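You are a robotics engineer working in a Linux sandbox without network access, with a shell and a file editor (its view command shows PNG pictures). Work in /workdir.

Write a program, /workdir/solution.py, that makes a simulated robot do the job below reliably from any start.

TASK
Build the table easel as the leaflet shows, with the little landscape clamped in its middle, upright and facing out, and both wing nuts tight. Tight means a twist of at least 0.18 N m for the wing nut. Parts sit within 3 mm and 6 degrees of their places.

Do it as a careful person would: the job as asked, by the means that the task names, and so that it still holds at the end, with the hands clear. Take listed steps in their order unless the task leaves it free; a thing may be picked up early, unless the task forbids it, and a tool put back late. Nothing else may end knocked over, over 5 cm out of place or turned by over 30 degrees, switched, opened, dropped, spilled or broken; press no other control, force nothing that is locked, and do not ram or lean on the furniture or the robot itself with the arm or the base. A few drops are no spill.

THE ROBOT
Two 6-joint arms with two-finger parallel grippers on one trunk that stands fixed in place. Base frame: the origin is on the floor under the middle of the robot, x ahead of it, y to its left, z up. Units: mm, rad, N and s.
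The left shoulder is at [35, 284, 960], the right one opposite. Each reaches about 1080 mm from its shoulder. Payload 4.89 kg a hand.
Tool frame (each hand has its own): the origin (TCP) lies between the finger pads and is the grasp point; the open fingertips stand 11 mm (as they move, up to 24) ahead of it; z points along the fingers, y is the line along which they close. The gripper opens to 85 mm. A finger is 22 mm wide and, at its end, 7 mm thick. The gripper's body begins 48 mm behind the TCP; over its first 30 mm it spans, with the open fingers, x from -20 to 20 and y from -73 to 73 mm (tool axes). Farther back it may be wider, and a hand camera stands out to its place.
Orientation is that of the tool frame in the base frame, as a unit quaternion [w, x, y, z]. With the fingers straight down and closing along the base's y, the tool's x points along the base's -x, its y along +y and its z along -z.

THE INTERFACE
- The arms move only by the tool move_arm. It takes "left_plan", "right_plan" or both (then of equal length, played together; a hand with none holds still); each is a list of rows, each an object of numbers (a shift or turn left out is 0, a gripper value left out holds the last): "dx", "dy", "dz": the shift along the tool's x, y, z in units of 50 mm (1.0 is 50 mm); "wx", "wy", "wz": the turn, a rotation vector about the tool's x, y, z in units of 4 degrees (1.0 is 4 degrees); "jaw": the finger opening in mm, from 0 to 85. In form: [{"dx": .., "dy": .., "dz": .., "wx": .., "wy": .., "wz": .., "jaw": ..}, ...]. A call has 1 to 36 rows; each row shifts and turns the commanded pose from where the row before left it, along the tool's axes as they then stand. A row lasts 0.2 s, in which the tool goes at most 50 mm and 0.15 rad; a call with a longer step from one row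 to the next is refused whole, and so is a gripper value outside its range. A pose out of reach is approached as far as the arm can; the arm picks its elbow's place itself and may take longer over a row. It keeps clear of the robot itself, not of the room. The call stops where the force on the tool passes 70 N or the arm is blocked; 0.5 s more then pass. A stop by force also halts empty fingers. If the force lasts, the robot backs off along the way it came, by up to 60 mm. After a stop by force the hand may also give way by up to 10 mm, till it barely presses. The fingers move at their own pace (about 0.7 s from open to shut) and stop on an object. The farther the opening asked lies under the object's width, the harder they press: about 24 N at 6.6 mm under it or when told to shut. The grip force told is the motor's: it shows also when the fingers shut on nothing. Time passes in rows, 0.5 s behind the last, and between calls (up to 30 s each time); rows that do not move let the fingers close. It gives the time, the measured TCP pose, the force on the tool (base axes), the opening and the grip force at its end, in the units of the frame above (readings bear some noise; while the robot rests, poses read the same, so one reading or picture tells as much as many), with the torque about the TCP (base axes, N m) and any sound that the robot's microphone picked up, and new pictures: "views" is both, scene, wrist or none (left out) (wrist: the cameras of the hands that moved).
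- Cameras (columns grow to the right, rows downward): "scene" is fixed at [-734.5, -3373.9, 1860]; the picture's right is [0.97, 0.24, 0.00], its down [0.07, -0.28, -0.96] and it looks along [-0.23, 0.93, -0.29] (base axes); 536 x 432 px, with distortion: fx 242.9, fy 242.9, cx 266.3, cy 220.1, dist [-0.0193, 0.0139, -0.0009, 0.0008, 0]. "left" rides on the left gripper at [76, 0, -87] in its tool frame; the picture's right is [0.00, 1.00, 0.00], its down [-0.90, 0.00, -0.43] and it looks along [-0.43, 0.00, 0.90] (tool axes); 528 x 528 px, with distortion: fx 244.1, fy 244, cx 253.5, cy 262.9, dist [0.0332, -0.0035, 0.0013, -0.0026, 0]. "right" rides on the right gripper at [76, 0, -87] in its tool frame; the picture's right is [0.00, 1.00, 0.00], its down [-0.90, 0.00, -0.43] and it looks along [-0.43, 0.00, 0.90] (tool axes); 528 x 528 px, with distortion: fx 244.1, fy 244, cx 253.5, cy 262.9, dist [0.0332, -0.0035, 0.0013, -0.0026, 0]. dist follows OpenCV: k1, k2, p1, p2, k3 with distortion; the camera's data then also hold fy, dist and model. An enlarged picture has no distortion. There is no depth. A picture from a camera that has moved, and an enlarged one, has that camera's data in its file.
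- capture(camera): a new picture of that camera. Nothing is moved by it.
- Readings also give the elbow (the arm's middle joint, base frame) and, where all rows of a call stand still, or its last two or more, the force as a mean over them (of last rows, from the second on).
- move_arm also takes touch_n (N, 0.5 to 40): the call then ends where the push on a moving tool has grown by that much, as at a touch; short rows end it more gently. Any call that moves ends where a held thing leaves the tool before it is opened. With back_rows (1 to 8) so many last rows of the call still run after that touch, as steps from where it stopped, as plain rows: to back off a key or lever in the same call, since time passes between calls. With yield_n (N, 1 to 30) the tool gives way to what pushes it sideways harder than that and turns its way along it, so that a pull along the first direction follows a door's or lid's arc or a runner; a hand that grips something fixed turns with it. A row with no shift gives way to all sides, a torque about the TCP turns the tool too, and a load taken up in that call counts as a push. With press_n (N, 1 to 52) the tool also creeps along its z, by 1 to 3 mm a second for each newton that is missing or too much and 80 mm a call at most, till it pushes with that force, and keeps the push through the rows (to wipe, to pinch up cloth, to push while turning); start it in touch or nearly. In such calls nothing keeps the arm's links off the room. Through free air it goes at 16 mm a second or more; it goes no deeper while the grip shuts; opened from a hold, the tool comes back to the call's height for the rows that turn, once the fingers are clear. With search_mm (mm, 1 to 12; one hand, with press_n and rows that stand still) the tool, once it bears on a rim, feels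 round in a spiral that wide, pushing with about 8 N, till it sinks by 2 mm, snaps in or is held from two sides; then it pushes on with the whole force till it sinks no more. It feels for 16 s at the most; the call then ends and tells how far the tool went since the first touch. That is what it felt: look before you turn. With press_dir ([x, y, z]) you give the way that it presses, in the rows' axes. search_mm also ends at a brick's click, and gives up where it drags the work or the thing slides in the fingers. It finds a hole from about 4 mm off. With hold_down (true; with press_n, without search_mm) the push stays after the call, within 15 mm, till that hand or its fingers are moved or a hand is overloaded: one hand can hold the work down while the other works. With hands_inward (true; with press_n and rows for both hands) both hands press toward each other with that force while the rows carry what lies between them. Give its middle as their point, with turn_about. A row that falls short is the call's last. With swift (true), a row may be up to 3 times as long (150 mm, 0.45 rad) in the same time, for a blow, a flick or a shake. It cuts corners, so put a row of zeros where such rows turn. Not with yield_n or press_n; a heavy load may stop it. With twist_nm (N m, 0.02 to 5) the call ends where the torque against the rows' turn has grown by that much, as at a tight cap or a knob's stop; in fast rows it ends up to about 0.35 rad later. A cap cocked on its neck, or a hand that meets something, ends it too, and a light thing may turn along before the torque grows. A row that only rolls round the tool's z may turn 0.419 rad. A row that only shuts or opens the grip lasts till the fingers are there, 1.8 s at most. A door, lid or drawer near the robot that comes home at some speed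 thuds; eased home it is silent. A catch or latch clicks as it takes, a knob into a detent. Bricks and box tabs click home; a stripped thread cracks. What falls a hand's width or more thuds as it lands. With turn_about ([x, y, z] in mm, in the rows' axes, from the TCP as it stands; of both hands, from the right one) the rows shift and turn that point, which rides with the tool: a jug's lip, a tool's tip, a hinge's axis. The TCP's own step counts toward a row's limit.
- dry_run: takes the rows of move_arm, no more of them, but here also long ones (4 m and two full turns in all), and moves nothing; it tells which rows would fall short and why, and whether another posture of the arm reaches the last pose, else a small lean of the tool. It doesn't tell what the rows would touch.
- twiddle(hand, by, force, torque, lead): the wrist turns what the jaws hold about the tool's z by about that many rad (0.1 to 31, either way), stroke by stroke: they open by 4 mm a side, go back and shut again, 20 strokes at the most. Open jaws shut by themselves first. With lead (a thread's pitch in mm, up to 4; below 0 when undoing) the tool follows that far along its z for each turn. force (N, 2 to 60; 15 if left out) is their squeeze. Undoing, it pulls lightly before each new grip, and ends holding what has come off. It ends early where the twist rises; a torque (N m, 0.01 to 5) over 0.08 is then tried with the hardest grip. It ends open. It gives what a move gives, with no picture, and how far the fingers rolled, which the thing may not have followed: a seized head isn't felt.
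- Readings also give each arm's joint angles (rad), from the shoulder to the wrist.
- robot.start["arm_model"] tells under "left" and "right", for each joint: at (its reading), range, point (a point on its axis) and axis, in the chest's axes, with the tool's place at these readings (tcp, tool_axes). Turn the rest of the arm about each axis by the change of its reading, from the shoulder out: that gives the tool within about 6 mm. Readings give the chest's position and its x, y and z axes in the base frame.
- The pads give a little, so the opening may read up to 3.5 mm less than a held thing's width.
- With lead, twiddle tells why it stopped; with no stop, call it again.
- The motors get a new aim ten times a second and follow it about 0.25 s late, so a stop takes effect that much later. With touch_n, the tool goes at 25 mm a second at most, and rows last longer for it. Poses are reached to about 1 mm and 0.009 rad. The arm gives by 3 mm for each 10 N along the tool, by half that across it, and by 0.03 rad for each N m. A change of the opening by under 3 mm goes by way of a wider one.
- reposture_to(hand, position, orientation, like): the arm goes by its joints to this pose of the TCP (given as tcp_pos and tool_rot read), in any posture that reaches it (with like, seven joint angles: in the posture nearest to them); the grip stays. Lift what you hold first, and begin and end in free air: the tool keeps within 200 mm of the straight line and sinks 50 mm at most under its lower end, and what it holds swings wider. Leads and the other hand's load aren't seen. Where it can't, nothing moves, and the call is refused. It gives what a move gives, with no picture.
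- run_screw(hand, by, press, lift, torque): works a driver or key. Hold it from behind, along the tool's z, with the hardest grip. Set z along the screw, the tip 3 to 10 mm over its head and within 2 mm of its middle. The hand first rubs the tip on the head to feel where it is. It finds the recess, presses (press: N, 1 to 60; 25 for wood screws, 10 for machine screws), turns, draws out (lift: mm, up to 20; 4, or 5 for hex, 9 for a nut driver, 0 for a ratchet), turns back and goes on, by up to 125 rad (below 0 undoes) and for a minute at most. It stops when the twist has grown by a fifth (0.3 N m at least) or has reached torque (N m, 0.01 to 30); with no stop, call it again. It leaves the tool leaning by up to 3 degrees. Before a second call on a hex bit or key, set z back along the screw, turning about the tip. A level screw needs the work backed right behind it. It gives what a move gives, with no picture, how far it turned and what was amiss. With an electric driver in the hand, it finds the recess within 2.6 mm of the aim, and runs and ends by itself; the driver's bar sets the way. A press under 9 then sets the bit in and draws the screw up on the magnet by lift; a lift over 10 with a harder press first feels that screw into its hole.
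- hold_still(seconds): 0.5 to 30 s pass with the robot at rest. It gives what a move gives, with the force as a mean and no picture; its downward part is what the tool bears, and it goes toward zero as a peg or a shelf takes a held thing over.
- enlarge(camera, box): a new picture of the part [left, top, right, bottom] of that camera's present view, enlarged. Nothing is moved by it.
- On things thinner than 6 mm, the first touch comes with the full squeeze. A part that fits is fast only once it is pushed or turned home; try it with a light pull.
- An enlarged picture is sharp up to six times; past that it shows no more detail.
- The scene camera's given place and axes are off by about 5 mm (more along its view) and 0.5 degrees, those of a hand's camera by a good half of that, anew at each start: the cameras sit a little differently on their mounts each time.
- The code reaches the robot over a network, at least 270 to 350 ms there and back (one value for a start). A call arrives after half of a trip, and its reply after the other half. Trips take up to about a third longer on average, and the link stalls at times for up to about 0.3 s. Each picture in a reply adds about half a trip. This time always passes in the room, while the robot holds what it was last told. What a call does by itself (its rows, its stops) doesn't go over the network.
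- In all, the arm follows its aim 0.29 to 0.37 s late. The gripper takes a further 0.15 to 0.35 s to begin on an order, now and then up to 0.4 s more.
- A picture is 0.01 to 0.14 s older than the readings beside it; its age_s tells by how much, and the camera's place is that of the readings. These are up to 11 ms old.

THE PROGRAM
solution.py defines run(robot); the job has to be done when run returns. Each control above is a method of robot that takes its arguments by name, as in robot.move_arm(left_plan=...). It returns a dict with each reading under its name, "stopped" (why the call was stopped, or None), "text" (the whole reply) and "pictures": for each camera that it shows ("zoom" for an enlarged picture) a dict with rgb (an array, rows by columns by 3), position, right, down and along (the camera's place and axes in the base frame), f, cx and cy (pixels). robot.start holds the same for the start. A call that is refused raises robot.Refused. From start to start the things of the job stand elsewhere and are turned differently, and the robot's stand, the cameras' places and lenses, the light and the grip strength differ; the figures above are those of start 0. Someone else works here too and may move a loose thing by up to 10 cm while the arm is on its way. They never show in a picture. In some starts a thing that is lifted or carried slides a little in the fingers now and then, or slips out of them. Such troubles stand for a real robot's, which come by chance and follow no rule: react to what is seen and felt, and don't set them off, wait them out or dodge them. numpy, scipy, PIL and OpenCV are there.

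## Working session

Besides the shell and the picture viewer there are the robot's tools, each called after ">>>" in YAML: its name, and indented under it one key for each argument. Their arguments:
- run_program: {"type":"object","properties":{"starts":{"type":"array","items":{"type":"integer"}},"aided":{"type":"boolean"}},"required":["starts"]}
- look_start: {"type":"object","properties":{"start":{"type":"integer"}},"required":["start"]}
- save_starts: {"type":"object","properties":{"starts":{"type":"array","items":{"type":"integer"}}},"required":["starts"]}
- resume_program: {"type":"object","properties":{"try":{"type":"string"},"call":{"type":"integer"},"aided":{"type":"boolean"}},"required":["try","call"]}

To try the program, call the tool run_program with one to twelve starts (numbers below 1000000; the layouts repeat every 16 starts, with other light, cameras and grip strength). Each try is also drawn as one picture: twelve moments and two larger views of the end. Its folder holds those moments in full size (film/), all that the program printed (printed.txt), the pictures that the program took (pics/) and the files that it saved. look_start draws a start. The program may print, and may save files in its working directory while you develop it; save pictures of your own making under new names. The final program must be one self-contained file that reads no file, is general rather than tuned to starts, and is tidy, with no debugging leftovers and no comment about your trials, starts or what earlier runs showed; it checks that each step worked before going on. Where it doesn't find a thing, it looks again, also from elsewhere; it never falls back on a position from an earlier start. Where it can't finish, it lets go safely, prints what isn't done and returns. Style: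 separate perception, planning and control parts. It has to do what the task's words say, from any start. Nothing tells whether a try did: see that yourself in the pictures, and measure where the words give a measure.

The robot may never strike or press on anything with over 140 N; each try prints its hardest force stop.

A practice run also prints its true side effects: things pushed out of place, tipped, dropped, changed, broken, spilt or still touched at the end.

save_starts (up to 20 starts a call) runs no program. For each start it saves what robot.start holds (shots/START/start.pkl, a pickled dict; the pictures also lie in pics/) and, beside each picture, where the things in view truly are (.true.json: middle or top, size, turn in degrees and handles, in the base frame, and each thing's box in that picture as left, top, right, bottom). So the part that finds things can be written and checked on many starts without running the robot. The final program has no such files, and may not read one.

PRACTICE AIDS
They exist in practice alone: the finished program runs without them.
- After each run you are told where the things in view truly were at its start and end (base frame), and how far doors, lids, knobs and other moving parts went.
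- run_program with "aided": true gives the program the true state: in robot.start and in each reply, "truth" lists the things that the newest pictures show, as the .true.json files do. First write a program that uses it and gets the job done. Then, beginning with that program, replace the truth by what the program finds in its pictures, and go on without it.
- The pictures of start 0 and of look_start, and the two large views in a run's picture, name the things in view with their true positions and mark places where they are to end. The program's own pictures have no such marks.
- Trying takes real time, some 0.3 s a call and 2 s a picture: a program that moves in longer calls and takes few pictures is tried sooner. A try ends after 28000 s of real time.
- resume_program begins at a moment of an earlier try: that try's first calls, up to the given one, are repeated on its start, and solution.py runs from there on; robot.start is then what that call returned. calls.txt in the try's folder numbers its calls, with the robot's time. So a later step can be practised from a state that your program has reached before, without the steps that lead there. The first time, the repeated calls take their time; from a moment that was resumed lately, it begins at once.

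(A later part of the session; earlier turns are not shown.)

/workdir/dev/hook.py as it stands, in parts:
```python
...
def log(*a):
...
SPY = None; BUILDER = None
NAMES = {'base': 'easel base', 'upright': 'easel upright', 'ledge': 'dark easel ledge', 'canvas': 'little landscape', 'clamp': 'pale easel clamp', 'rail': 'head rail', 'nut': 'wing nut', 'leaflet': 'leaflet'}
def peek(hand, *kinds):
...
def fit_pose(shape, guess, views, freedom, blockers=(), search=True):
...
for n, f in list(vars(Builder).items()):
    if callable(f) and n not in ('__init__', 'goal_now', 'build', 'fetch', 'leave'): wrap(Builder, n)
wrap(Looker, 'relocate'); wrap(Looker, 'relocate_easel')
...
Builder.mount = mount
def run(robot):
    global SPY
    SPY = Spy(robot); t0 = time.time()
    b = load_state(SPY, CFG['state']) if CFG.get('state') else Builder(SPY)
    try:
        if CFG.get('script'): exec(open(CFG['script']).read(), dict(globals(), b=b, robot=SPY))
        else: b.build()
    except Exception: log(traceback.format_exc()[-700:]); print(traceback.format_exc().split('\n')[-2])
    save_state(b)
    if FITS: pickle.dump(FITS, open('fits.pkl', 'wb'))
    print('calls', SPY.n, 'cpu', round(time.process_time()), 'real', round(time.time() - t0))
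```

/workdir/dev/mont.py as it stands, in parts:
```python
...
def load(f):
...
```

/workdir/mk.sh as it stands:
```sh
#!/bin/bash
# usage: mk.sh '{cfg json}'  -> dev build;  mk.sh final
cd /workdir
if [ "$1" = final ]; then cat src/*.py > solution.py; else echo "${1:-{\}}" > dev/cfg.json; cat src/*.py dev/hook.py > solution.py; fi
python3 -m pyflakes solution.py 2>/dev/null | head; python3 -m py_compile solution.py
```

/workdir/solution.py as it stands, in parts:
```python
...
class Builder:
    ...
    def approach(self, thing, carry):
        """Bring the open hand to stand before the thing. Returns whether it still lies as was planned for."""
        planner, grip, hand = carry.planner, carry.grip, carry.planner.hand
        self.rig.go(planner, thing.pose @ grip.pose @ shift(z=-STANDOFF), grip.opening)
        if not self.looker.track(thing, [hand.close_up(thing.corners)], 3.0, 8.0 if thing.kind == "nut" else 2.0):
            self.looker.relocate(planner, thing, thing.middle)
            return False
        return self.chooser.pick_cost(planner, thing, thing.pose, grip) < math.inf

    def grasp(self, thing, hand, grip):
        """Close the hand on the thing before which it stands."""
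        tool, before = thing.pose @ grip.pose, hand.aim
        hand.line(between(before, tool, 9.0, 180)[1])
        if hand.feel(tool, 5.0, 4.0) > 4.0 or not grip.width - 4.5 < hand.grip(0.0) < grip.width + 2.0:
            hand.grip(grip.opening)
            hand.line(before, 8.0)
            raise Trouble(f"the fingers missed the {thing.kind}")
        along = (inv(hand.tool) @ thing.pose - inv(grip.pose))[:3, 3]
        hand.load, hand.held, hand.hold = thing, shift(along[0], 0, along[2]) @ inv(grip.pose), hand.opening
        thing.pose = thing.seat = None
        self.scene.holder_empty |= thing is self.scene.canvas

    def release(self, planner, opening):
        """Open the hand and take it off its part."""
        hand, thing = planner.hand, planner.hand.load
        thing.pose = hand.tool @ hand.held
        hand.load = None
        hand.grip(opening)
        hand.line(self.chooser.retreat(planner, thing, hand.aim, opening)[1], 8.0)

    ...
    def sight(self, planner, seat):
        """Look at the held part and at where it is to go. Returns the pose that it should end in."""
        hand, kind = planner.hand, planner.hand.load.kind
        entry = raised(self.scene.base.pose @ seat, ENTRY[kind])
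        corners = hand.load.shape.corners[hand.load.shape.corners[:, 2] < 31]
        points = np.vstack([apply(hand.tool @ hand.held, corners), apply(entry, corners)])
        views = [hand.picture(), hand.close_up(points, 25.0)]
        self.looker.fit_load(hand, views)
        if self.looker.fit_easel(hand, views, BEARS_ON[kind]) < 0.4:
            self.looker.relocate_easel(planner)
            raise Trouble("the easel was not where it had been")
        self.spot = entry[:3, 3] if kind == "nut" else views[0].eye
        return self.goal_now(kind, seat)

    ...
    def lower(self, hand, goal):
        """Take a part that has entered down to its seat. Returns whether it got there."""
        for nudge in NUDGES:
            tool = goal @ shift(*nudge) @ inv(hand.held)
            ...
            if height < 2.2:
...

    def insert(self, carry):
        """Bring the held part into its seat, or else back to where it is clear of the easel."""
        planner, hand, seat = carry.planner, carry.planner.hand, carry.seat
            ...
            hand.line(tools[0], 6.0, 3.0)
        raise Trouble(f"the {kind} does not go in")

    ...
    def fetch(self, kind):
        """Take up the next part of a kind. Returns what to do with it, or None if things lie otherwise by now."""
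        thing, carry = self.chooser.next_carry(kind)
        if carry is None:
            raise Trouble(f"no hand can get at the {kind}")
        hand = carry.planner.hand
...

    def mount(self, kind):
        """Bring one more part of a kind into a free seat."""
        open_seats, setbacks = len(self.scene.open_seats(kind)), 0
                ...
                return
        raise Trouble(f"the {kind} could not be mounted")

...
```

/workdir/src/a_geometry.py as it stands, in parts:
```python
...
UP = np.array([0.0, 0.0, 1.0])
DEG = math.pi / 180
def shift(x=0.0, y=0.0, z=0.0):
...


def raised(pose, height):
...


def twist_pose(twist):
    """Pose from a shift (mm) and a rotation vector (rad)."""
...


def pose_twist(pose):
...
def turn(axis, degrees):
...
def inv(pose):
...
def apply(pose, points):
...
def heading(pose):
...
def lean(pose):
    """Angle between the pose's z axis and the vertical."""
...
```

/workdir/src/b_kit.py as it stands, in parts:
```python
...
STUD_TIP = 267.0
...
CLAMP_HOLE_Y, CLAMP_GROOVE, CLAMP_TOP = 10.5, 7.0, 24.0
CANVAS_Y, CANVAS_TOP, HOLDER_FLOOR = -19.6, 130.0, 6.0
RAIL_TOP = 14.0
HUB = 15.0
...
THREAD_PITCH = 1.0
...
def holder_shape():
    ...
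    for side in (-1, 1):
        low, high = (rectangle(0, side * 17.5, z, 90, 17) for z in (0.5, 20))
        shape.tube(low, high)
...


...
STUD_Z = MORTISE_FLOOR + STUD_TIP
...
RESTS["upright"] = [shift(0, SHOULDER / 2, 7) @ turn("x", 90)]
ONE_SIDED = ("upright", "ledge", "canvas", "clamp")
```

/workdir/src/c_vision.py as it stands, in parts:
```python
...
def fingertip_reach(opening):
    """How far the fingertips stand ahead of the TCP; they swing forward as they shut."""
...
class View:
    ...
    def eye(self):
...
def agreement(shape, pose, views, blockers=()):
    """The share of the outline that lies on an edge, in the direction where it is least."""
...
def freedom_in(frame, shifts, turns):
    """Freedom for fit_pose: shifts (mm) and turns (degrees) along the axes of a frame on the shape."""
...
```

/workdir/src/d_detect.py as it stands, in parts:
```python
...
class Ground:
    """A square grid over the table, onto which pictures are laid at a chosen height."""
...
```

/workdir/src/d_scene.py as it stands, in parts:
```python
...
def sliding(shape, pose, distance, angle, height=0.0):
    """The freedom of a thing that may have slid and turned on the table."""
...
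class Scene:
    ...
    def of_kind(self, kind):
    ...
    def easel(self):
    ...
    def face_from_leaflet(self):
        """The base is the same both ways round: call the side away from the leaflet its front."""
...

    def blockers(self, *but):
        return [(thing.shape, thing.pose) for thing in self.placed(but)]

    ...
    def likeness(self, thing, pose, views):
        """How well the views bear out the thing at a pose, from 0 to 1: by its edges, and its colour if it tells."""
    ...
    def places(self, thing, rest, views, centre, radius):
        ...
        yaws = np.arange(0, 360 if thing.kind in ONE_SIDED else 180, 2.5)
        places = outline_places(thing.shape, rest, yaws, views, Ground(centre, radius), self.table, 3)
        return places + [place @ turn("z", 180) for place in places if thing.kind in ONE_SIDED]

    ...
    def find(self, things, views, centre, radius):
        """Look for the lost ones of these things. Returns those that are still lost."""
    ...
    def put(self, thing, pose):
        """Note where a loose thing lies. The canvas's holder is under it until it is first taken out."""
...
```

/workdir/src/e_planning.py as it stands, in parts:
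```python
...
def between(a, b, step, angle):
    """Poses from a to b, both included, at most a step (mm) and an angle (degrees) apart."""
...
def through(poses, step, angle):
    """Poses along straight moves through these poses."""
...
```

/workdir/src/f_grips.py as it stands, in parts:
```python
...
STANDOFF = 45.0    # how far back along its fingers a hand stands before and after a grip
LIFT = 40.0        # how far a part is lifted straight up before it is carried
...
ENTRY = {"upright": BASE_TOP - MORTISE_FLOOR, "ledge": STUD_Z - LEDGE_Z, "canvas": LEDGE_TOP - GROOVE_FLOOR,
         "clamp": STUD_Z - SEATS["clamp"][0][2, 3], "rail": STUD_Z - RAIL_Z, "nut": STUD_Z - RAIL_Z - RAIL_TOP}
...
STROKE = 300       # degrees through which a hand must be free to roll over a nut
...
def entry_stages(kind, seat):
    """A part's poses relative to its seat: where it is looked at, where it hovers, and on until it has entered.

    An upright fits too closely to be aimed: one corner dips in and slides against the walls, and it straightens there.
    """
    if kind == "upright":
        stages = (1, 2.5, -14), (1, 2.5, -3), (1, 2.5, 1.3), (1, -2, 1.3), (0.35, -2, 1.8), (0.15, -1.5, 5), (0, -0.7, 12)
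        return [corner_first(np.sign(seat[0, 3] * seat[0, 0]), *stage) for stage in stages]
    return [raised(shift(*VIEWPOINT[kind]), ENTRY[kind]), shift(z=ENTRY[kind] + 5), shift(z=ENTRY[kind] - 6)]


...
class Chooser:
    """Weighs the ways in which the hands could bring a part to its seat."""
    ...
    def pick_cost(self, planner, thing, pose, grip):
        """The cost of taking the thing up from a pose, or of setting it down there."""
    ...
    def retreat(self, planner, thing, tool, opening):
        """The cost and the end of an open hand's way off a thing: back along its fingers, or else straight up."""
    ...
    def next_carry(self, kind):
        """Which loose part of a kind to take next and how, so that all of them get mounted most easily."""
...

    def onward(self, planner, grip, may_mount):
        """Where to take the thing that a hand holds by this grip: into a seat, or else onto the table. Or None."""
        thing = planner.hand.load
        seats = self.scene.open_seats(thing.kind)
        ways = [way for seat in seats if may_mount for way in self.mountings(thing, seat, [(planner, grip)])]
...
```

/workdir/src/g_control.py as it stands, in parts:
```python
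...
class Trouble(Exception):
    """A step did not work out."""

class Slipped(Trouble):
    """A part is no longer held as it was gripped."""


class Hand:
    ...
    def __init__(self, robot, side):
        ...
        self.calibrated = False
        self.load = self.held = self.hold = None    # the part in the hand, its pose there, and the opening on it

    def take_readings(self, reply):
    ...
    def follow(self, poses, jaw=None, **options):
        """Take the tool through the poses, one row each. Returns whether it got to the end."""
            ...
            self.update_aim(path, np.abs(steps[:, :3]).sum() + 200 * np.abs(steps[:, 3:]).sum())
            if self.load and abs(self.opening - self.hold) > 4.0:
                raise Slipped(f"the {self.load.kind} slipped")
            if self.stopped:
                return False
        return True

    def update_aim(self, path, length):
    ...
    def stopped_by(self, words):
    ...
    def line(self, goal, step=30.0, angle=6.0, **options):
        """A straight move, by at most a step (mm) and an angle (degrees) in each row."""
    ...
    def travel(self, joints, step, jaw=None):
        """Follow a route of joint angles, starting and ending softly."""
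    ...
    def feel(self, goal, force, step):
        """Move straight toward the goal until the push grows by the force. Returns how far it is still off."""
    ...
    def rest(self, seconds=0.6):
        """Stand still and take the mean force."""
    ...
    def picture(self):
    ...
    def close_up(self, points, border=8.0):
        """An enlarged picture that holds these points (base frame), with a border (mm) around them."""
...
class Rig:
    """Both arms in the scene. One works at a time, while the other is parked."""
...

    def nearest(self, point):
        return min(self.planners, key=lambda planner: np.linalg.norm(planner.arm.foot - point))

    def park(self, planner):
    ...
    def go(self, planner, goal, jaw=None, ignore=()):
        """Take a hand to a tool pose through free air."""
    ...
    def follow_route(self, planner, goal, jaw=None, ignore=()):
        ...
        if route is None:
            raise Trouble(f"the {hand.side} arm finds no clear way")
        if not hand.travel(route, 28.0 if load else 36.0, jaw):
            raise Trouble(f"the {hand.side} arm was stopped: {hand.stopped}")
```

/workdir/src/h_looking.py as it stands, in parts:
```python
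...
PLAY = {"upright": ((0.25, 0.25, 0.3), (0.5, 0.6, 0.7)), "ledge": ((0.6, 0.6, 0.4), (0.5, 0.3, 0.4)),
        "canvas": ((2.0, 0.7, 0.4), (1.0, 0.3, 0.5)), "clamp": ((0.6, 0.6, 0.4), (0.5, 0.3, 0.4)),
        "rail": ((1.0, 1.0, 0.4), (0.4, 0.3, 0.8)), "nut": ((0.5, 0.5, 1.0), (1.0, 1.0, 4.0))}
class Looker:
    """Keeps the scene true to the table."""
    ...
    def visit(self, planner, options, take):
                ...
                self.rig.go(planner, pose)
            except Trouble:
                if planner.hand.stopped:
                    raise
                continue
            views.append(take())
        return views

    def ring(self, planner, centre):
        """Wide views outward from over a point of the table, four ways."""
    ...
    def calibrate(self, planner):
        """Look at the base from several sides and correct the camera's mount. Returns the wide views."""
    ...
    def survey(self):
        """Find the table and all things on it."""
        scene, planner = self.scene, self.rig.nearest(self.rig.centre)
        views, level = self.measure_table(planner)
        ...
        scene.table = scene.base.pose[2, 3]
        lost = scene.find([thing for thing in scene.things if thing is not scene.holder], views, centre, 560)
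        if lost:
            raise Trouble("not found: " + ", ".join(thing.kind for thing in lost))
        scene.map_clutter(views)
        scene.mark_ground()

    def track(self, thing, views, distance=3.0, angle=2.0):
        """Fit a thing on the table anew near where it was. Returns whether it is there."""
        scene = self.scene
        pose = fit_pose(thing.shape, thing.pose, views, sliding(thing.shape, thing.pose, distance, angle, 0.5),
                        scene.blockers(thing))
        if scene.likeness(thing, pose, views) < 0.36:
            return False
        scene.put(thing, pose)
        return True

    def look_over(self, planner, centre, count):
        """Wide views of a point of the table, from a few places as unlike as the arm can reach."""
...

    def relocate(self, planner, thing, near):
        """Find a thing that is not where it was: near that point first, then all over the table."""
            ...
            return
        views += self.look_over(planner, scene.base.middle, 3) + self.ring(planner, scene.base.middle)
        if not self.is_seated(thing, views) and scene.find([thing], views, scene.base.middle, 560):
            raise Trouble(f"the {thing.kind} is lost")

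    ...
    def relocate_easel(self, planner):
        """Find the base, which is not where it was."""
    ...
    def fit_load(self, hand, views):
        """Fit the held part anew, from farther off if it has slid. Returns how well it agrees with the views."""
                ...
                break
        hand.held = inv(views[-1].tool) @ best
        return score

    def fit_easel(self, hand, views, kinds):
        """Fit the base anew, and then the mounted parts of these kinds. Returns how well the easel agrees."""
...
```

```bash
cd /workdir && cp -r src /tmp/src_020 && python3 - <<'EOF'
import re
def sub(f, a, b, n=1):
    s = open(f).read(); assert s.count(a) >= 1, (f, a); open(f, 'w').write(s.replace(a, b) if n == 0 else s.replace(a, b, n))

# ---- grips
f = 'src/f_grips.py'
sub(f, '''        stages = (1, 2.5, -14), (1, 2.5, -3), (1, 2.5, 1.3), (1, -2, 1.3), (0.35, -2, 1.8), (0.15, -1.5, 5), (0, -0.7, 12)
''', '''        stages = ((1, 3.5, -14), (1, 3.5, -2), (1, 3.5, 2.0),
                  (1, -1.7, 3.2), (0.45, -1.7, 4.0), (0.17, -1.3, 6.5), (0, -0.7, 12))
''')
sub(f, '''    An upright fits too closely to be aimed: one corner dips in and slides against the walls, and it straightens there.
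''', '''    An upright fits too closely to be aimed. One corner dips in as far as it goes and slides against the walls,
    and there the upright straightens.
''')
sub(f, '''    def onward(self, planner, grip, may_mount):
        """Where to take the thing that a hand holds by this grip: into a seat, or else onto the table. Or None."""
        thing = planner.hand.load
''', '''    def onward(self, planner, may_mount):
        """Where to take the thing that a hand holds: into a seat, or else onto the table. Or None."""
        thing, grip = planner.hand.load, planner.hand.hold
''')

# ---- scene
f = 'src/d_scene.py'
sub(f, 'Ground(centre, radius), self.table, 3)', 'Ground(centre, radius), self.table, 7)')
sub(f, '''    def blockers(self, *but):''', '''    def seat_pose(self, kind, seat, spot):
        """Where a seat is, going by the parts that bear it, and of the two studs by that nearer to the spot."""
        if kind == "upright":
            return self.base.pose @ seat
        if kind == "canvas":
            ledge = self.of_kind("ledge")[0]
            pose = ledge.pose @ inv(ledge.seat) @ seat
            return pose @ shift(x=-(inv(self.base.pose) @ pose)[0, 3])
        posts = sorted(self.of_kind("upright"), key=lambda post: post.seat[0, 3])
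        tips = [apply(post.pose, (0, 0, STUD_TIP)) for post in posts]
        across = self.of_kind("clamp")[0].pose[:3, 0] if kind == "rail" else tips[1] - tips[0]
        frame = shift(*np.mean(tips, axis=0)) @ turn("z", math.atan2(across[1], across[0]) / DEG) @ shift(z=-STUD_Z)
        if kind in ("rail", "nut"):
            near = np.argmin([np.linalg.norm(tip - spot) for tip in tips])
            frame[:3, 3] += tips[near] - apply(frame, (posts[near].seat[0, 3], 0, STUD_Z))
        return frame @ seat

    def blockers(self, *but):''')
f = 'src/b_kit.py'
sub(f, '''ONE_SIDED =''', '''RESTS["canvas"] += [shift(z=HOLDER_FLOOR), shift(z=HOLDER_TOP)]
ONE_SIDED =''')
sub(f, 'CANVAS_Y, CANVAS_TOP, HOLDER_FLOOR = -19.6, 130.0, 6.0', 'CANVAS_Y, CANVAS_TOP = -19.6, 130.0\nHOLDER_FLOOR, HOLDER_TOP = 6.0, 20.0')
sub(f, 'for z in (0.5, 20))', 'for z in (0.5, HOLDER_TOP))')

# ---- control
f = 'src/g_control.py'
sub(f, '''class Slipped(Trouble):
    """A part is no longer held as it was gripped."""
''', '''class NoWay(Trouble):
    """An arm has no clear way to where it is wanted."""


class Slipped(Trouble):
    """A part has slipped out of the fingers."""


class Askew(Trouble):
    """A part is no longer held as it was gripped."""
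''')
sub(f, '''        self.load = self.held = self.hold = None    # the part in the hand, its pose there, and the opening on it
''', '''        self.load = self.hold = None    # the part in the hand, and the grip on it as it now is

    @property
    def held(self):
        """The load's pose in the tool frame."""
        return inv(self.hold.pose)
''')
sub(f, '''            if self.load and abs(self.opening - self.hold) > 4.0:
                raise Slipped(f"the {self.load.kind} slipped")
            if self.stopped:
                return False
        return True
''', '''            if self.load:
                self.check_hold()
            if self.stopped:
                return False
        return True

    def check_hold(self):
        if self.opening < 1.5 or self.stopped_by("left the tool"):
            raise Slipped(f"the {self.load.kind} slipped out of the fingers")
        if abs(self.opening - self.hold.width) > 4.0:
            self.hold = self.hold._replace(width=self.opening, mounts=False)
            raise Askew(f"the {self.load.kind} turned in the fingers")
''')
sub(f, '''            raise Trouble(f"the {hand.side} arm finds no clear way")
        if not hand.travel(route, 28.0 if load else 36.0, jaw):
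            raise Trouble(f"the {hand.side} arm was stopped: {hand.stopped}")''', '''            raise NoWay(f"the {hand.side} arm finds no clear way")
        if not hand.travel(route, 28.0 if load else 36.0, jaw):
            if not hand.stopped_by("left the tool"):
                raise Trouble(f"the {hand.side} arm was stopped: {hand.stopped}")
            self.follow_route(planner, goal, jaw, ignore)''')

# ---- looking
f = 'src/h_looking.py'
sub(f, '''            except Trouble:
                if planner.hand.stopped:
                    raise
                continue
''', '''            except NoWay:
                continue
''')
sub(f, '''        lost = scene.find([thing for thing in scene.things if thing is not scene.holder], views, centre, 560)
        if lost:
            raise Trouble("not found: " + ", ".join(thing.kind for thing in lost))
''', '''        lost = scene.find([thing for thing in scene.things if thing is not scene.holder], views, centre, 560)
        if lost:
            views += self.sweep(planner)
            scene.find(lost, views, scene.base.middle, 560)
        for thing in scene.leaflet, scene.canvas:
            if thing.pose is None:
                raise Trouble(f"the {thing.kind} is not to be seen")
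''')
sub(f, '''    def relocate(self, planner, thing, near):''', '''    def sweep(self, planner):
        """Wide views of the whole table, from around the base."""
        return self.look_over(planner, self.scene.base.middle, 3) + self.ring(planner, self.scene.base.middle)

    def relocate(self, planner, thing, near):''')
sub(f, '''        views += self.look_over(planner, scene.base.middle, 3) + self.ring(planner, scene.base.middle)
        if not self.is''', '''        views += self.sweep(planner)
        if not self.is''')
sub(f, '''        hand.held = inv(views[-1].tool) @ best
''', '''        hand.hold = hand.hold._replace(pose=inv(best) @ views[-1].tool)
''')
s = open(f).read().rstrip('\n') + '''

    def fit_mounted(self, hand, part):
        """Fit a part that was just mounted. Returns its shift from its seat, or None if it is not to be seen there."""
        views, scene = [hand.picture()], self.scene
        self.fit_easel(hand, views, ())
        blockers, guess, score = scene.blockers(part), part.pose, -1.0
        for loose in (1.0, 3.0, 9.0):
            shifts, turns = PLAY[part.kind]
            shifts = np.multiply(shifts, (min(loose, 4.0), 1, loose))
            pose = fit_pose(part.shape, guess, views, freedom_in(np.eye(4), shifts, turns), blockers)
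            share = agreement(part.shape, pose, views, blockers)
            if share > score + 0.1:
                part.pose, score = pose, share
        return (inv(scene.base.pose) @ part.pose - part.seat)[:3, 3] if score > 0.3 else None
'''
open(f, 'w').write(s)
EOF
cat > src/i_nuts.py <<'EOF'


# ======================================================================================
# Control, part 3: turning a wing nut onto its stud.
# ======================================================================================

class Wrench:
    """A hand that points straight down over a stud and turns the nut on it by the hub."""

    OPEN = 54.0        # mm, for the fingers to pass round the wings
    CLEAR = 4.0        # mm from the fingertips down to the nut's foot
    CAUGHT = 5.5       # mm from the nut's foot down to the rail, once the thread has caught
    PRESS = 3.0        # mm by which the hand bears down, so that the easel does not turn along
    RUNNING, TIGHT, ENOUGH = 0.12, 0.24, 0.36    # N m, with room over the 0.18 asked for the noise of the readings

    def __init__(self, hand, seat):
        self.hand, self.seat = hand, seat
        self.axis = seat @ hand.hold.pose    # the tool's pose at the start of its roll, were the nut down
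        self.angle, self.height = 0.0, self.CAUGHT

    def roll(self, angle, height, step, jaw=None, **options):
        """Roll to an angle, clockwise from above, and to a height over the axis. Returns whether it got there."""
        hand, centre = self.hand, raised(self.axis, height)
        offset = pose_twist(inv(centre @ turn("z", self.angle)) @ hand.aim)
        poses = [centre @ turn("z", self.angle + (angle - self.angle) * k) @ twist_pose(offset * (1 - k))
                 for k in np.linspace(0, 1, max(1, math.ceil(abs(angle - self.angle) / step)) + 1)]
        done = hand.follow(poses if jaw else poses[1:], jaw, **options)
        self.angle += (angle - self.angle) if done else (heading(inv(self.axis) @ hand.aim) - self.angle + 30) % 360 - 30
        return done

    def catch(self):
        """Set the nut on the stud's tip and turn it. Returns whether it then holds against a light pull."""
        hand = self.hand
        slack = hand.rest(1.0)[2]
        hand.feel(raised(self.axis, ENTRY["nut"] - 5), 2.0, 1.0)
        self.roll(STROKE, hand.tool[2, 3] - self.axis[2, 3] - 2.0, 15.0)
        self.roll(STROKE, hand.tool[2, 3] - self.axis[2, 3] + 3.0, 15.0)
        if slack - hand.rest(1.0)[2] > 1.2:
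            self.roll(STROKE, self.CAUGHT, 15.0)
            return True
        self.roll(STROKE, ENTRY["nut"] + 5, 20.0)
        self.roll(0, ENTRY["nut"] + 5, 20.0)
        return False

    def make_room(self):
        """Near the end of the wrist's roll, go back by half a turn and grip anew."""
        if self.angle > STROKE - 40:
            self.roll(self.angle - 180, self.height, 22.5, self.OPEN)
            if not HUB - 3.5 < self.hand.grip(0.0) < HUB + 8:
                raise Trouble("the nut is not on its stud")

    def run_down(self):
        """Turn on to the end of the roll, slowly near the rail. Returns whether the twist rose on the way."""
        self.make_room()
        start, near = self.angle, self.height < 1.2
        done = self.roll(STROKE, max(self.height - THREAD_PITCH / 2, 0), 8.0 if near else 20.0, twist_nm=0.2)
        self.height = max(self.height - THREAD_PITCH * (self.angle - start) / 360, 0)
        return not done

    def draw_tight(self):
        """Turn on in small steps while the twist grows. Returns the twist at the end."""
        twists = [0.0]
        for _ in range(8):
            self.make_room()
            self.roll(self.angle + 5, self.height - self.PRESS, 2.5)
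            twists.append(self.hand.torque[2])
            if twists[-1] < self.RUNNING or len(twists) > 2 and twists[-1] > self.ENOUGH:
                break
        return np.mean(twists[-2:])

    def tighten(self):
        """Run a nut that has caught down its stud, and draw it tight."""
        self.axis[:3, 3] = self.seat[:3, 3] + (self.CLEAR + fingertip_reach(HUB)) * UP
        if not any(self.run_down() and self.draw_tight() > self.TIGHT for _ in range(26)):
            raise Trouble("the nut does not get tight")
EOF
cat > src/j_job.py <<'EOF'


# ======================================================================================
# Control, part 4: the steps of the job.
# ======================================================================================

ORDER = ("upright", "ledge", "canvas", "clamp", "rail", "nut")
BEARS_ON = {"upright": (), "ledge": ("upright",), "canvas": ("ledge",), "clamp": ("upright", "canvas"),
            "rail": ("upright", "clamp"), "nut": ("upright", "rail")}
NUDGES = ((0, 0), (0, 0), (0, -1), (1, 0), (0, 1), (-1, 0))    # mm along the seat's x and y, try after try


class Builder:
    """Takes the parts up and mounts them, in the leaflet's order."""

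    ROUNDS = 14      # carries allowed for one part
    SETBACKS = 5     # and how many of them may go wrong

    def __init__(self, robot):
        self.rig = Rig(robot)
        self.scene = self.rig.scene
        self.looker = Looker(self.rig)
        self.chooser = Chooser(self.scene, self.rig.planners)

    def holder(self):
        """The planner of the hand that holds a part, or None."""
        return next((planner for planner in self.rig.planners if planner.hand.load), None)

    def approach(self, thing, carry):
        """Bring the open hand to stand before the thing. Returns whether it still lies as was planned for."""
        planner, grip = carry.planner, carry.grip
        self.rig.go(planner, thing.pose @ grip.pose @ shift(z=-STANDOFF), grip.opening)
        return (self.looker.check_loose(planner, thing)
                and self.chooser.pick_cost(planner, thing, thing.pose, grip) < math.inf)

    def grasp(self, thing, hand, grip):
        """Close the hand on the thing before which it stands."""
        tool, before = thing.pose @ grip.pose, hand.aim
        hand.line(between(before, tool, 9.0, 180)[1])
        if hand.feel(tool, 5.0, 4.0) > 4.0 or not grip.width - 4.5 < hand.grip(0.0) < grip.width + 2.0:
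            hand.grip(grip.opening)
            hand.line(before, 8.0)
            raise Trouble(f"the fingers missed the {thing.kind}")
        along = (inv(hand.tool) @ thing.pose - inv(grip.pose))[:3, 3]
        hand.load, hand.hold = thing, grip._replace(pose=grip.pose @ shift(-along[0], 0, -along[2]), width=hand.opening)
        thing.pose = thing.seat = None
        self.scene.holder_empty |= thing is self.scene.canvas

    def release(self, planner):
        """Open the hand and take it off its part."""
        hand, thing = planner.hand, planner.hand.load
        thing.pose, hand.load = hand.tool @ hand.held, None
        hand.grip(hand.hold.opening)
        hand.line(self.chooser.retreat(planner, thing, hand.aim, hand.hold.opening)[1], 8.0)

    def fetch(self, kind):
        """Take up the next part of a kind. Returns what to do with it, or None if things lie otherwise by now."""
        for thing in self.scene.of_kind(kind):
            if thing.pose is None:
                self.looker.relocate(self.rig.surveyor(), thing, self.scene.base.middle)
                return None
        thing, carry = self.chooser.next_carry(kind)
        if carry is None:
            self.looker.relocate(self.rig.surveyor(), thing, thing.middle)
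            raise Trouble(f"no hand can get at the {kind}")
        hand = carry.planner.hand
        if not hand.calibrated:
            self.looker.calibrate(carry.planner)
        if not self.approach(thing, carry):
            return None
        self.grasp(thing, hand, carry.grip)
        hand.line(raised(hand.aim, LIFT), 8.0)
        return carry

    def set_down(self, carry):
        """Put the held part on the table."""
        planner, hand = carry.planner, carry.planner.hand
        thing = hand.load
        self.rig.go(planner, raised(carry.goal, LIFT) @ hand.hold.pose)
        self.looker.fit_load(hand, [hand.picture()])
        if hand.feel(raised(carry.goal, 5) @ hand.hold.pose, 3.0, 5.0) < 2.5:
            hand.feel(raised(carry.goal, -8) @ hand.hold.pose, 2.5, 1.0)
        self.release(planner)
        self.scene.put(thing, carry.goal)
        self.looker.check_loose(planner, thing)

    def sight(self, planner, seat):
        """Look at the held part and at where it is to go. Returns the pose that it should end in."""
        hand, kind = planner.hand, planner.hand.load.kind
        entry = raised(self.scene.base.pose @ seat, ENTRY[kind])
        corners = hand.load.shape.corners[hand.load.shape.corners[:, 2] < 31]
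        points = np.vstack([apply(hand.tool @ hand.held, corners), apply(entry, corners)])
        views = [hand.picture(), hand.close_up(points, 25.0)]
        if self.looker.fit_load(hand, views) < 0.4 and kind != "canvas":
            raise Askew(f"the {kind} does not sit in the fingers as it should")
        if self.looker.fit_easel(hand, views, BEARS_ON[kind]) < 0.4:
            self.looker.relocate_easel(planner)
            raise Trouble("the easel was not where it had been")
        return self.scene.seat_pose(kind, seat, entry[:3, 3] if kind == "nut" else views[0].eye)

    def enter(self, hand, tools):
        """Feel the held part through these tool poses, from the first on. Returns whether it went in."""
        if hand.load.kind != "upright":
            return hand.follow(through(tools, 1.0, 2.0)[1:], touch_n=3.0) and hand.force[2] < 3
        deeper = 4.0 - hand.feel(raised(tools[1], -4.0), 2.0, 0.7)
        tools = [hand.aim] + [raised(tool, -deeper) for tool in tools[2:]]
        return hand.follow(through(tools, 2.5, 2.0), touch_n=10.0) and hand.force[2] < 3

    def lower(self, hand, goal):
        """Take a part that has entered down to its seat. Returns whether it got there."""
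        for nudge in NUDGES:
            tool = goal @ shift(*nudge) @ hand.hold.pose
            if hand.tool[2, 3] > tool[2, 3] + 7:
                hand.feel(raised(tool, 4), 8.0, 3.0)
            if hand.tool[2, 3] < tool[2, 3] + 7:
                hand.feel(raised(tool, -5), 5.0, 1.0)
            height = hand.tool[2, 3] - tool[2, 3]
            if height < 2.8:
                return True
            hand.line(raised(tool, height + 3), 3.0)
        return False

    def withdraw(self, hand, goal):
        """Draw a part straight up off the easel. Returns False, with the part pushed back, if the easel clings to it."""
        tool = goal @ hand.hold.pose
        height = hand.aim[2, 3] - tool[2, 3]
        if hand.feel(raised(hand.aim, max(ENTRY[hand.load.kind] - height, 0) + 5), 3.0, 3.0) < 3 and hand.force[2] > -3.2:
            return True
        hand.feel(raised(tool, -5), 12.0, 2.0)
        return False

    def insert(self, carry):
        """Bring the held part into its seat, or else back to where it is clear of the easel."""
        planner, hand, seat = carry.planner, carry.planner.hand, carry.seat
        kind = hand.load.kind
        stages = entry_stages(kind, seat)
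        self.rig.go(planner, self.scene.base.pose @ seat @ stages[0] @ hand.hold.pose)
        for nudge in NUDGES:
            goal = self.sight(planner, seat)
            tools = [goal @ shift(*nudge) @ stage @ hand.hold.pose for stage in stages]
            hand.line(tools[1], 10.0)
            if kind == "nut":
                wrench = Wrench(hand, goal @ shift(*nudge))
                if wrench.catch():
                    return self.fasten(hand, wrench, seat)
            elif self.enter(hand, tools[1:]) and self.lower(hand, goal) or not self.withdraw(hand, goal):
                return self.leave(planner, goal, seat)
            hand.line(tools[0], 6.0, 3.0)
        raise Trouble(f"the {kind} does not go in")

    def leave(self, planner, goal, seat):
        """Let go of a part in its seat and see how it sits there; grip it again and put it right if need be."""
        hand, part, grip = planner.hand, planner.hand.load, planner.hand.hold
        for tries_left in (2, 1, 0):
            self.release(planner)
            part.pose, part.seat = goal, seat
            off = self.looker.fit_mounted(hand, part)
            if off is None:
                part.seat = None
                return self.looker.relocate(planner, part, goal[:3, 3])
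            if off[2] < 2.0 and (part.kind != "canvas" or abs(off[0]) < 1.5) or not tries_left:
                return None
            goal = self.scene.seat_pose(part.kind, seat, goal[:3, 3])
            self.grasp(part, hand, grip)
            if part.kind == "canvas":
                hand.line(raised(hand.aim, 3.0))
                hand.line(raised(goal, max(off[2], 0) + 3.0) @ hand.hold.pose, 3.0)
            self.lower(hand, goal)

    def fasten(self, hand, wrench, seat):
        """Tighten a nut that has caught, and take the hand off it."""
        nut, hand.load = hand.load, None
        nut.pose = wrench.seat
        try:
            wrench.tighten()
        finally:
            hand.grip(wrench.OPEN)
            hand.line(raised(hand.aim, STANDOFF), 8.0)
        nut.pose, nut.seat = wrench.seat @ turn("z", -wrench.angle), seat
        self.looker.fit_mounted(hand, nut)

    def recover(self, planner):
        """Find the part that has slipped out of a hand."""
        hand = planner.hand
        thing, hand.load = hand.load, None
        hand.grip(hand.hold.opening)
        self.looker.relocate(planner, thing, (hand.tool @ hand.held)[:3, 3])

    def advance(self, kind, may_mount):
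        """One carry of a part of this kind: into a seat, or to a better place on the table."""
        try:
            carry = self.chooser.onward(self.holder(), may_mount) if self.holder() else self.fetch(kind)
            if carry and carry.seat is None:
                self.set_down(carry)
            elif carry:
                self.insert(carry)
        except Slipped as trouble:
            print(trouble)
            self.recover(self.holder())

    def mount(self, kind):
        """Bring one more part of a kind into a free seat."""
        open_seats, setbacks, may_mount = len(self.scene.open_seats(kind)), 0, True
        for _ in range(self.ROUNDS):
            try:
                self.advance(kind, may_mount)
            except Trouble as trouble:
                print(trouble)
                setbacks += 1
                may_mount = setbacks % 2 == 1 and not isinstance(trouble, Askew)
            if len(self.scene.open_seats(kind)) < open_seats:
                return
            if setbacks > self.SETBACKS:
                break
        raise Trouble(f"the {kind} could not be mounted")

    def build(self):
        self.looker.survey()
        self.scene.face_from_leaflet()
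        for kind in ORDER:
            while self.scene.open_seats(kind):
                self.mount(kind)

    def stand_down(self):
        """Put down what is still held, and take the hands away."""
        if self.holder():
            self.advance(self.holder().hand.load.kind, False)
        for planner in self.rig.planners:
            self.rig.park(planner)


def run(robot):
    builder = Builder(robot)
    for step in builder.build, builder.stand_down:
        try:
            step()
        except (Trouble, robot.Refused) as trouble:
            print(trouble)
    missing = [kind for kind in ORDER for _ in builder.scene.open_seats(kind)]
    print("Not mounted: " + ", ".join(missing) if missing else "The easel is built.")
EOF
python3 - <<'EOF'
def sub(f, a, b):
    s = open(f).read(); assert a in s, (f, a); open(f, 'w').write(s.replace(a, b, 1))
f='/workdir/src/h_looking.py'
sub(f, '''    def track(self, thing, views, distance=3.0, angle=2.0):
        """Fit a thing on the table anew near where it was. Returns whether it is there."""
        scene = self.scene
        pose = fit_pose(thing.shape, thing.pose, views, sliding(thing.shape, thing.pose, distance, angle, 0.5),
                        scene.blockers(thing))
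        if scene.likeness(thing, pose, views) < 0.36:
            return False
''', '''    def check_loose(self, planner, thing):
        """Fit a thing on the table anew from close by, or else search for it. Returns whether it was in its place."""
        scene, views = self.scene, [planner.hand.close_up(thing.corners)]
        freedom = sliding(thing.shape, thing.pose, 3.0, 8.0 if thing.kind == "nut" else 2.0, 0.5)
        pose = fit_pose(thing.shape, thing.pose, views, freedom, scene.blockers(thing))
        if scene.likeness(thing, pose, views) < 0.36:
            self.relocate(planner, thing, thing.middle)
            return False
''')
sub(f, 'scene, planner = self.scene, self.rig.nearest(self.rig.centre)', 'scene, planner = self.scene, self.rig.surveyor()')
f='/workdir/src/g_control.py'
sub(f, '''    def nearest(self, point):
        return min(self.planners, key=lambda planner: np.linalg.norm(planner.arm.foot - point))''', '''    def surveyor(self):
        """The planner of the arm that is nearer to the work."""
        return min(self.planners, key=lambda planner: np.linalg.norm(planner.arm.foot - self.centre))''')
f='/workdir/dev/hook.py'
sub(f, "n not in ('__init__', 'goal_now', 'build', 'fetch', 'leave')", "n not in ('__init__', 'holder', 'build', 'fetch', 'advance')")
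sub(f, '''def run(robot):
    global SPY''', '''def after(cls, name, fn):
    f = getattr(cls, name)
    def g(*a, **k):
        r = f(*a, **k); fn(r, *a); return r
    setattr(cls, name, g)
after(Looker, 'fit_mounted', lambda r, s, hand, part: (log('   OFF', part.kind, r), [log('      truth', t['name'].split()[-1], t['centre'], 'yaw', t['yaw'], 'tilt', t['tilt'], 'foot', t['foot_top_z'][0]) for t in SPY.truth if t['name'] in (NAMES['base'], NAMES[part.kind])]))
after(Wrench, 'draw_tight', lambda r, s: log('   TWIST %.2f' % r))
after(Scene, 'put', lambda r, s, th, pose: QUIET[0] and log('    put', th.kind, th.middle, 'yaw %.0f lean %.0f' % (heading(pose), lean(pose))))
_rec = Builder.recover
def recover(self, planner):
    peek(planner.hand, planner.hand.load.kind); return _rec(self, planner)
Builder.recover = recover
_print = print
def print(*a):
    log('PRINT', *a); _print(*a)
_run = run
def run(robot):
    global SPY, Builder''')
sub(f, "        else: b.build()\n", "        else: Builder = lambda robot: b; _run(SPY)\n")
EOF
./mk.sh '{"keep":1}'; grep -n "hand.held =\|\.hold\b" src/[a-h]*.py | head -20
```

```text
src/f_grips.py:216:        thing, grip = planner.hand.load, planner.hand.hold
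src/g_control.py:35:        self.load = self.hold = None    # the part in the hand, and the grip on it as it now is
src/g_control.py:40:        return inv(self.hold.pose)
src/g_control.py:75:        if abs(self.opening - self.hold.width) > 4.0:
src/g_control.py:76:            self.hold = self.hold._replace(width=self.opening, mounts=False)
src/h_looking.py:193:        hand.hold = hand.hold._replace(pose=inv(best) @ views[-1].tool)
```

```bash
cd /workdir && python3 - <<'EOF'
def sub(f, a, b):
    s = open(f).read(); assert a in s, (f, a); open(f, 'w').write(s.replace(a, b, 1))
f='src/i_nuts.py'
sub(f, '''        self.angle += (angle - self.angle) if done else (heading(inv(self.axis) @ hand.aim) - self.angle + 30) % 360 - 30
''', '''        midway = (self.angle + angle) / 2
        self.angle = angle if done else midway + (heading(inv(self.axis) @ hand.aim) - midway + 180) % 360 - 180
''')
f='src/j_job.py'
sub(f, '''        height = hand.aim[2, 3] - tool[2, 3]
        if hand.feel(raised(hand.aim, max(ENTRY[hand.load.kind] - height, 0) + 5), 3.0, 3.0) < 3 and hand.force[2] > -3.2:
            return True
''', '''        depth = ENTRY[hand.load.kind] + tool[2, 3] - hand.tool[2, 3]
        clear = raised(hand.aim, max(depth, 0) + 5)
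        if depth < 5:
            hand.line(clear, 5.0)
            return True
        if hand.feel(clear, 4.0, 3.0) < 3 and hand.rest()[2] > -3.0:
            return True
''')
sub(f, '''        nut.pose = wrench.seat
        try:''', '''        try:''')
EOF
./mk.sh '{"keep":1}'; df -h /workdir | tail -1; du -sh runs
```

```text
/dev/vda        252G  2.8G   79G   4% /
1.1G	runs
```

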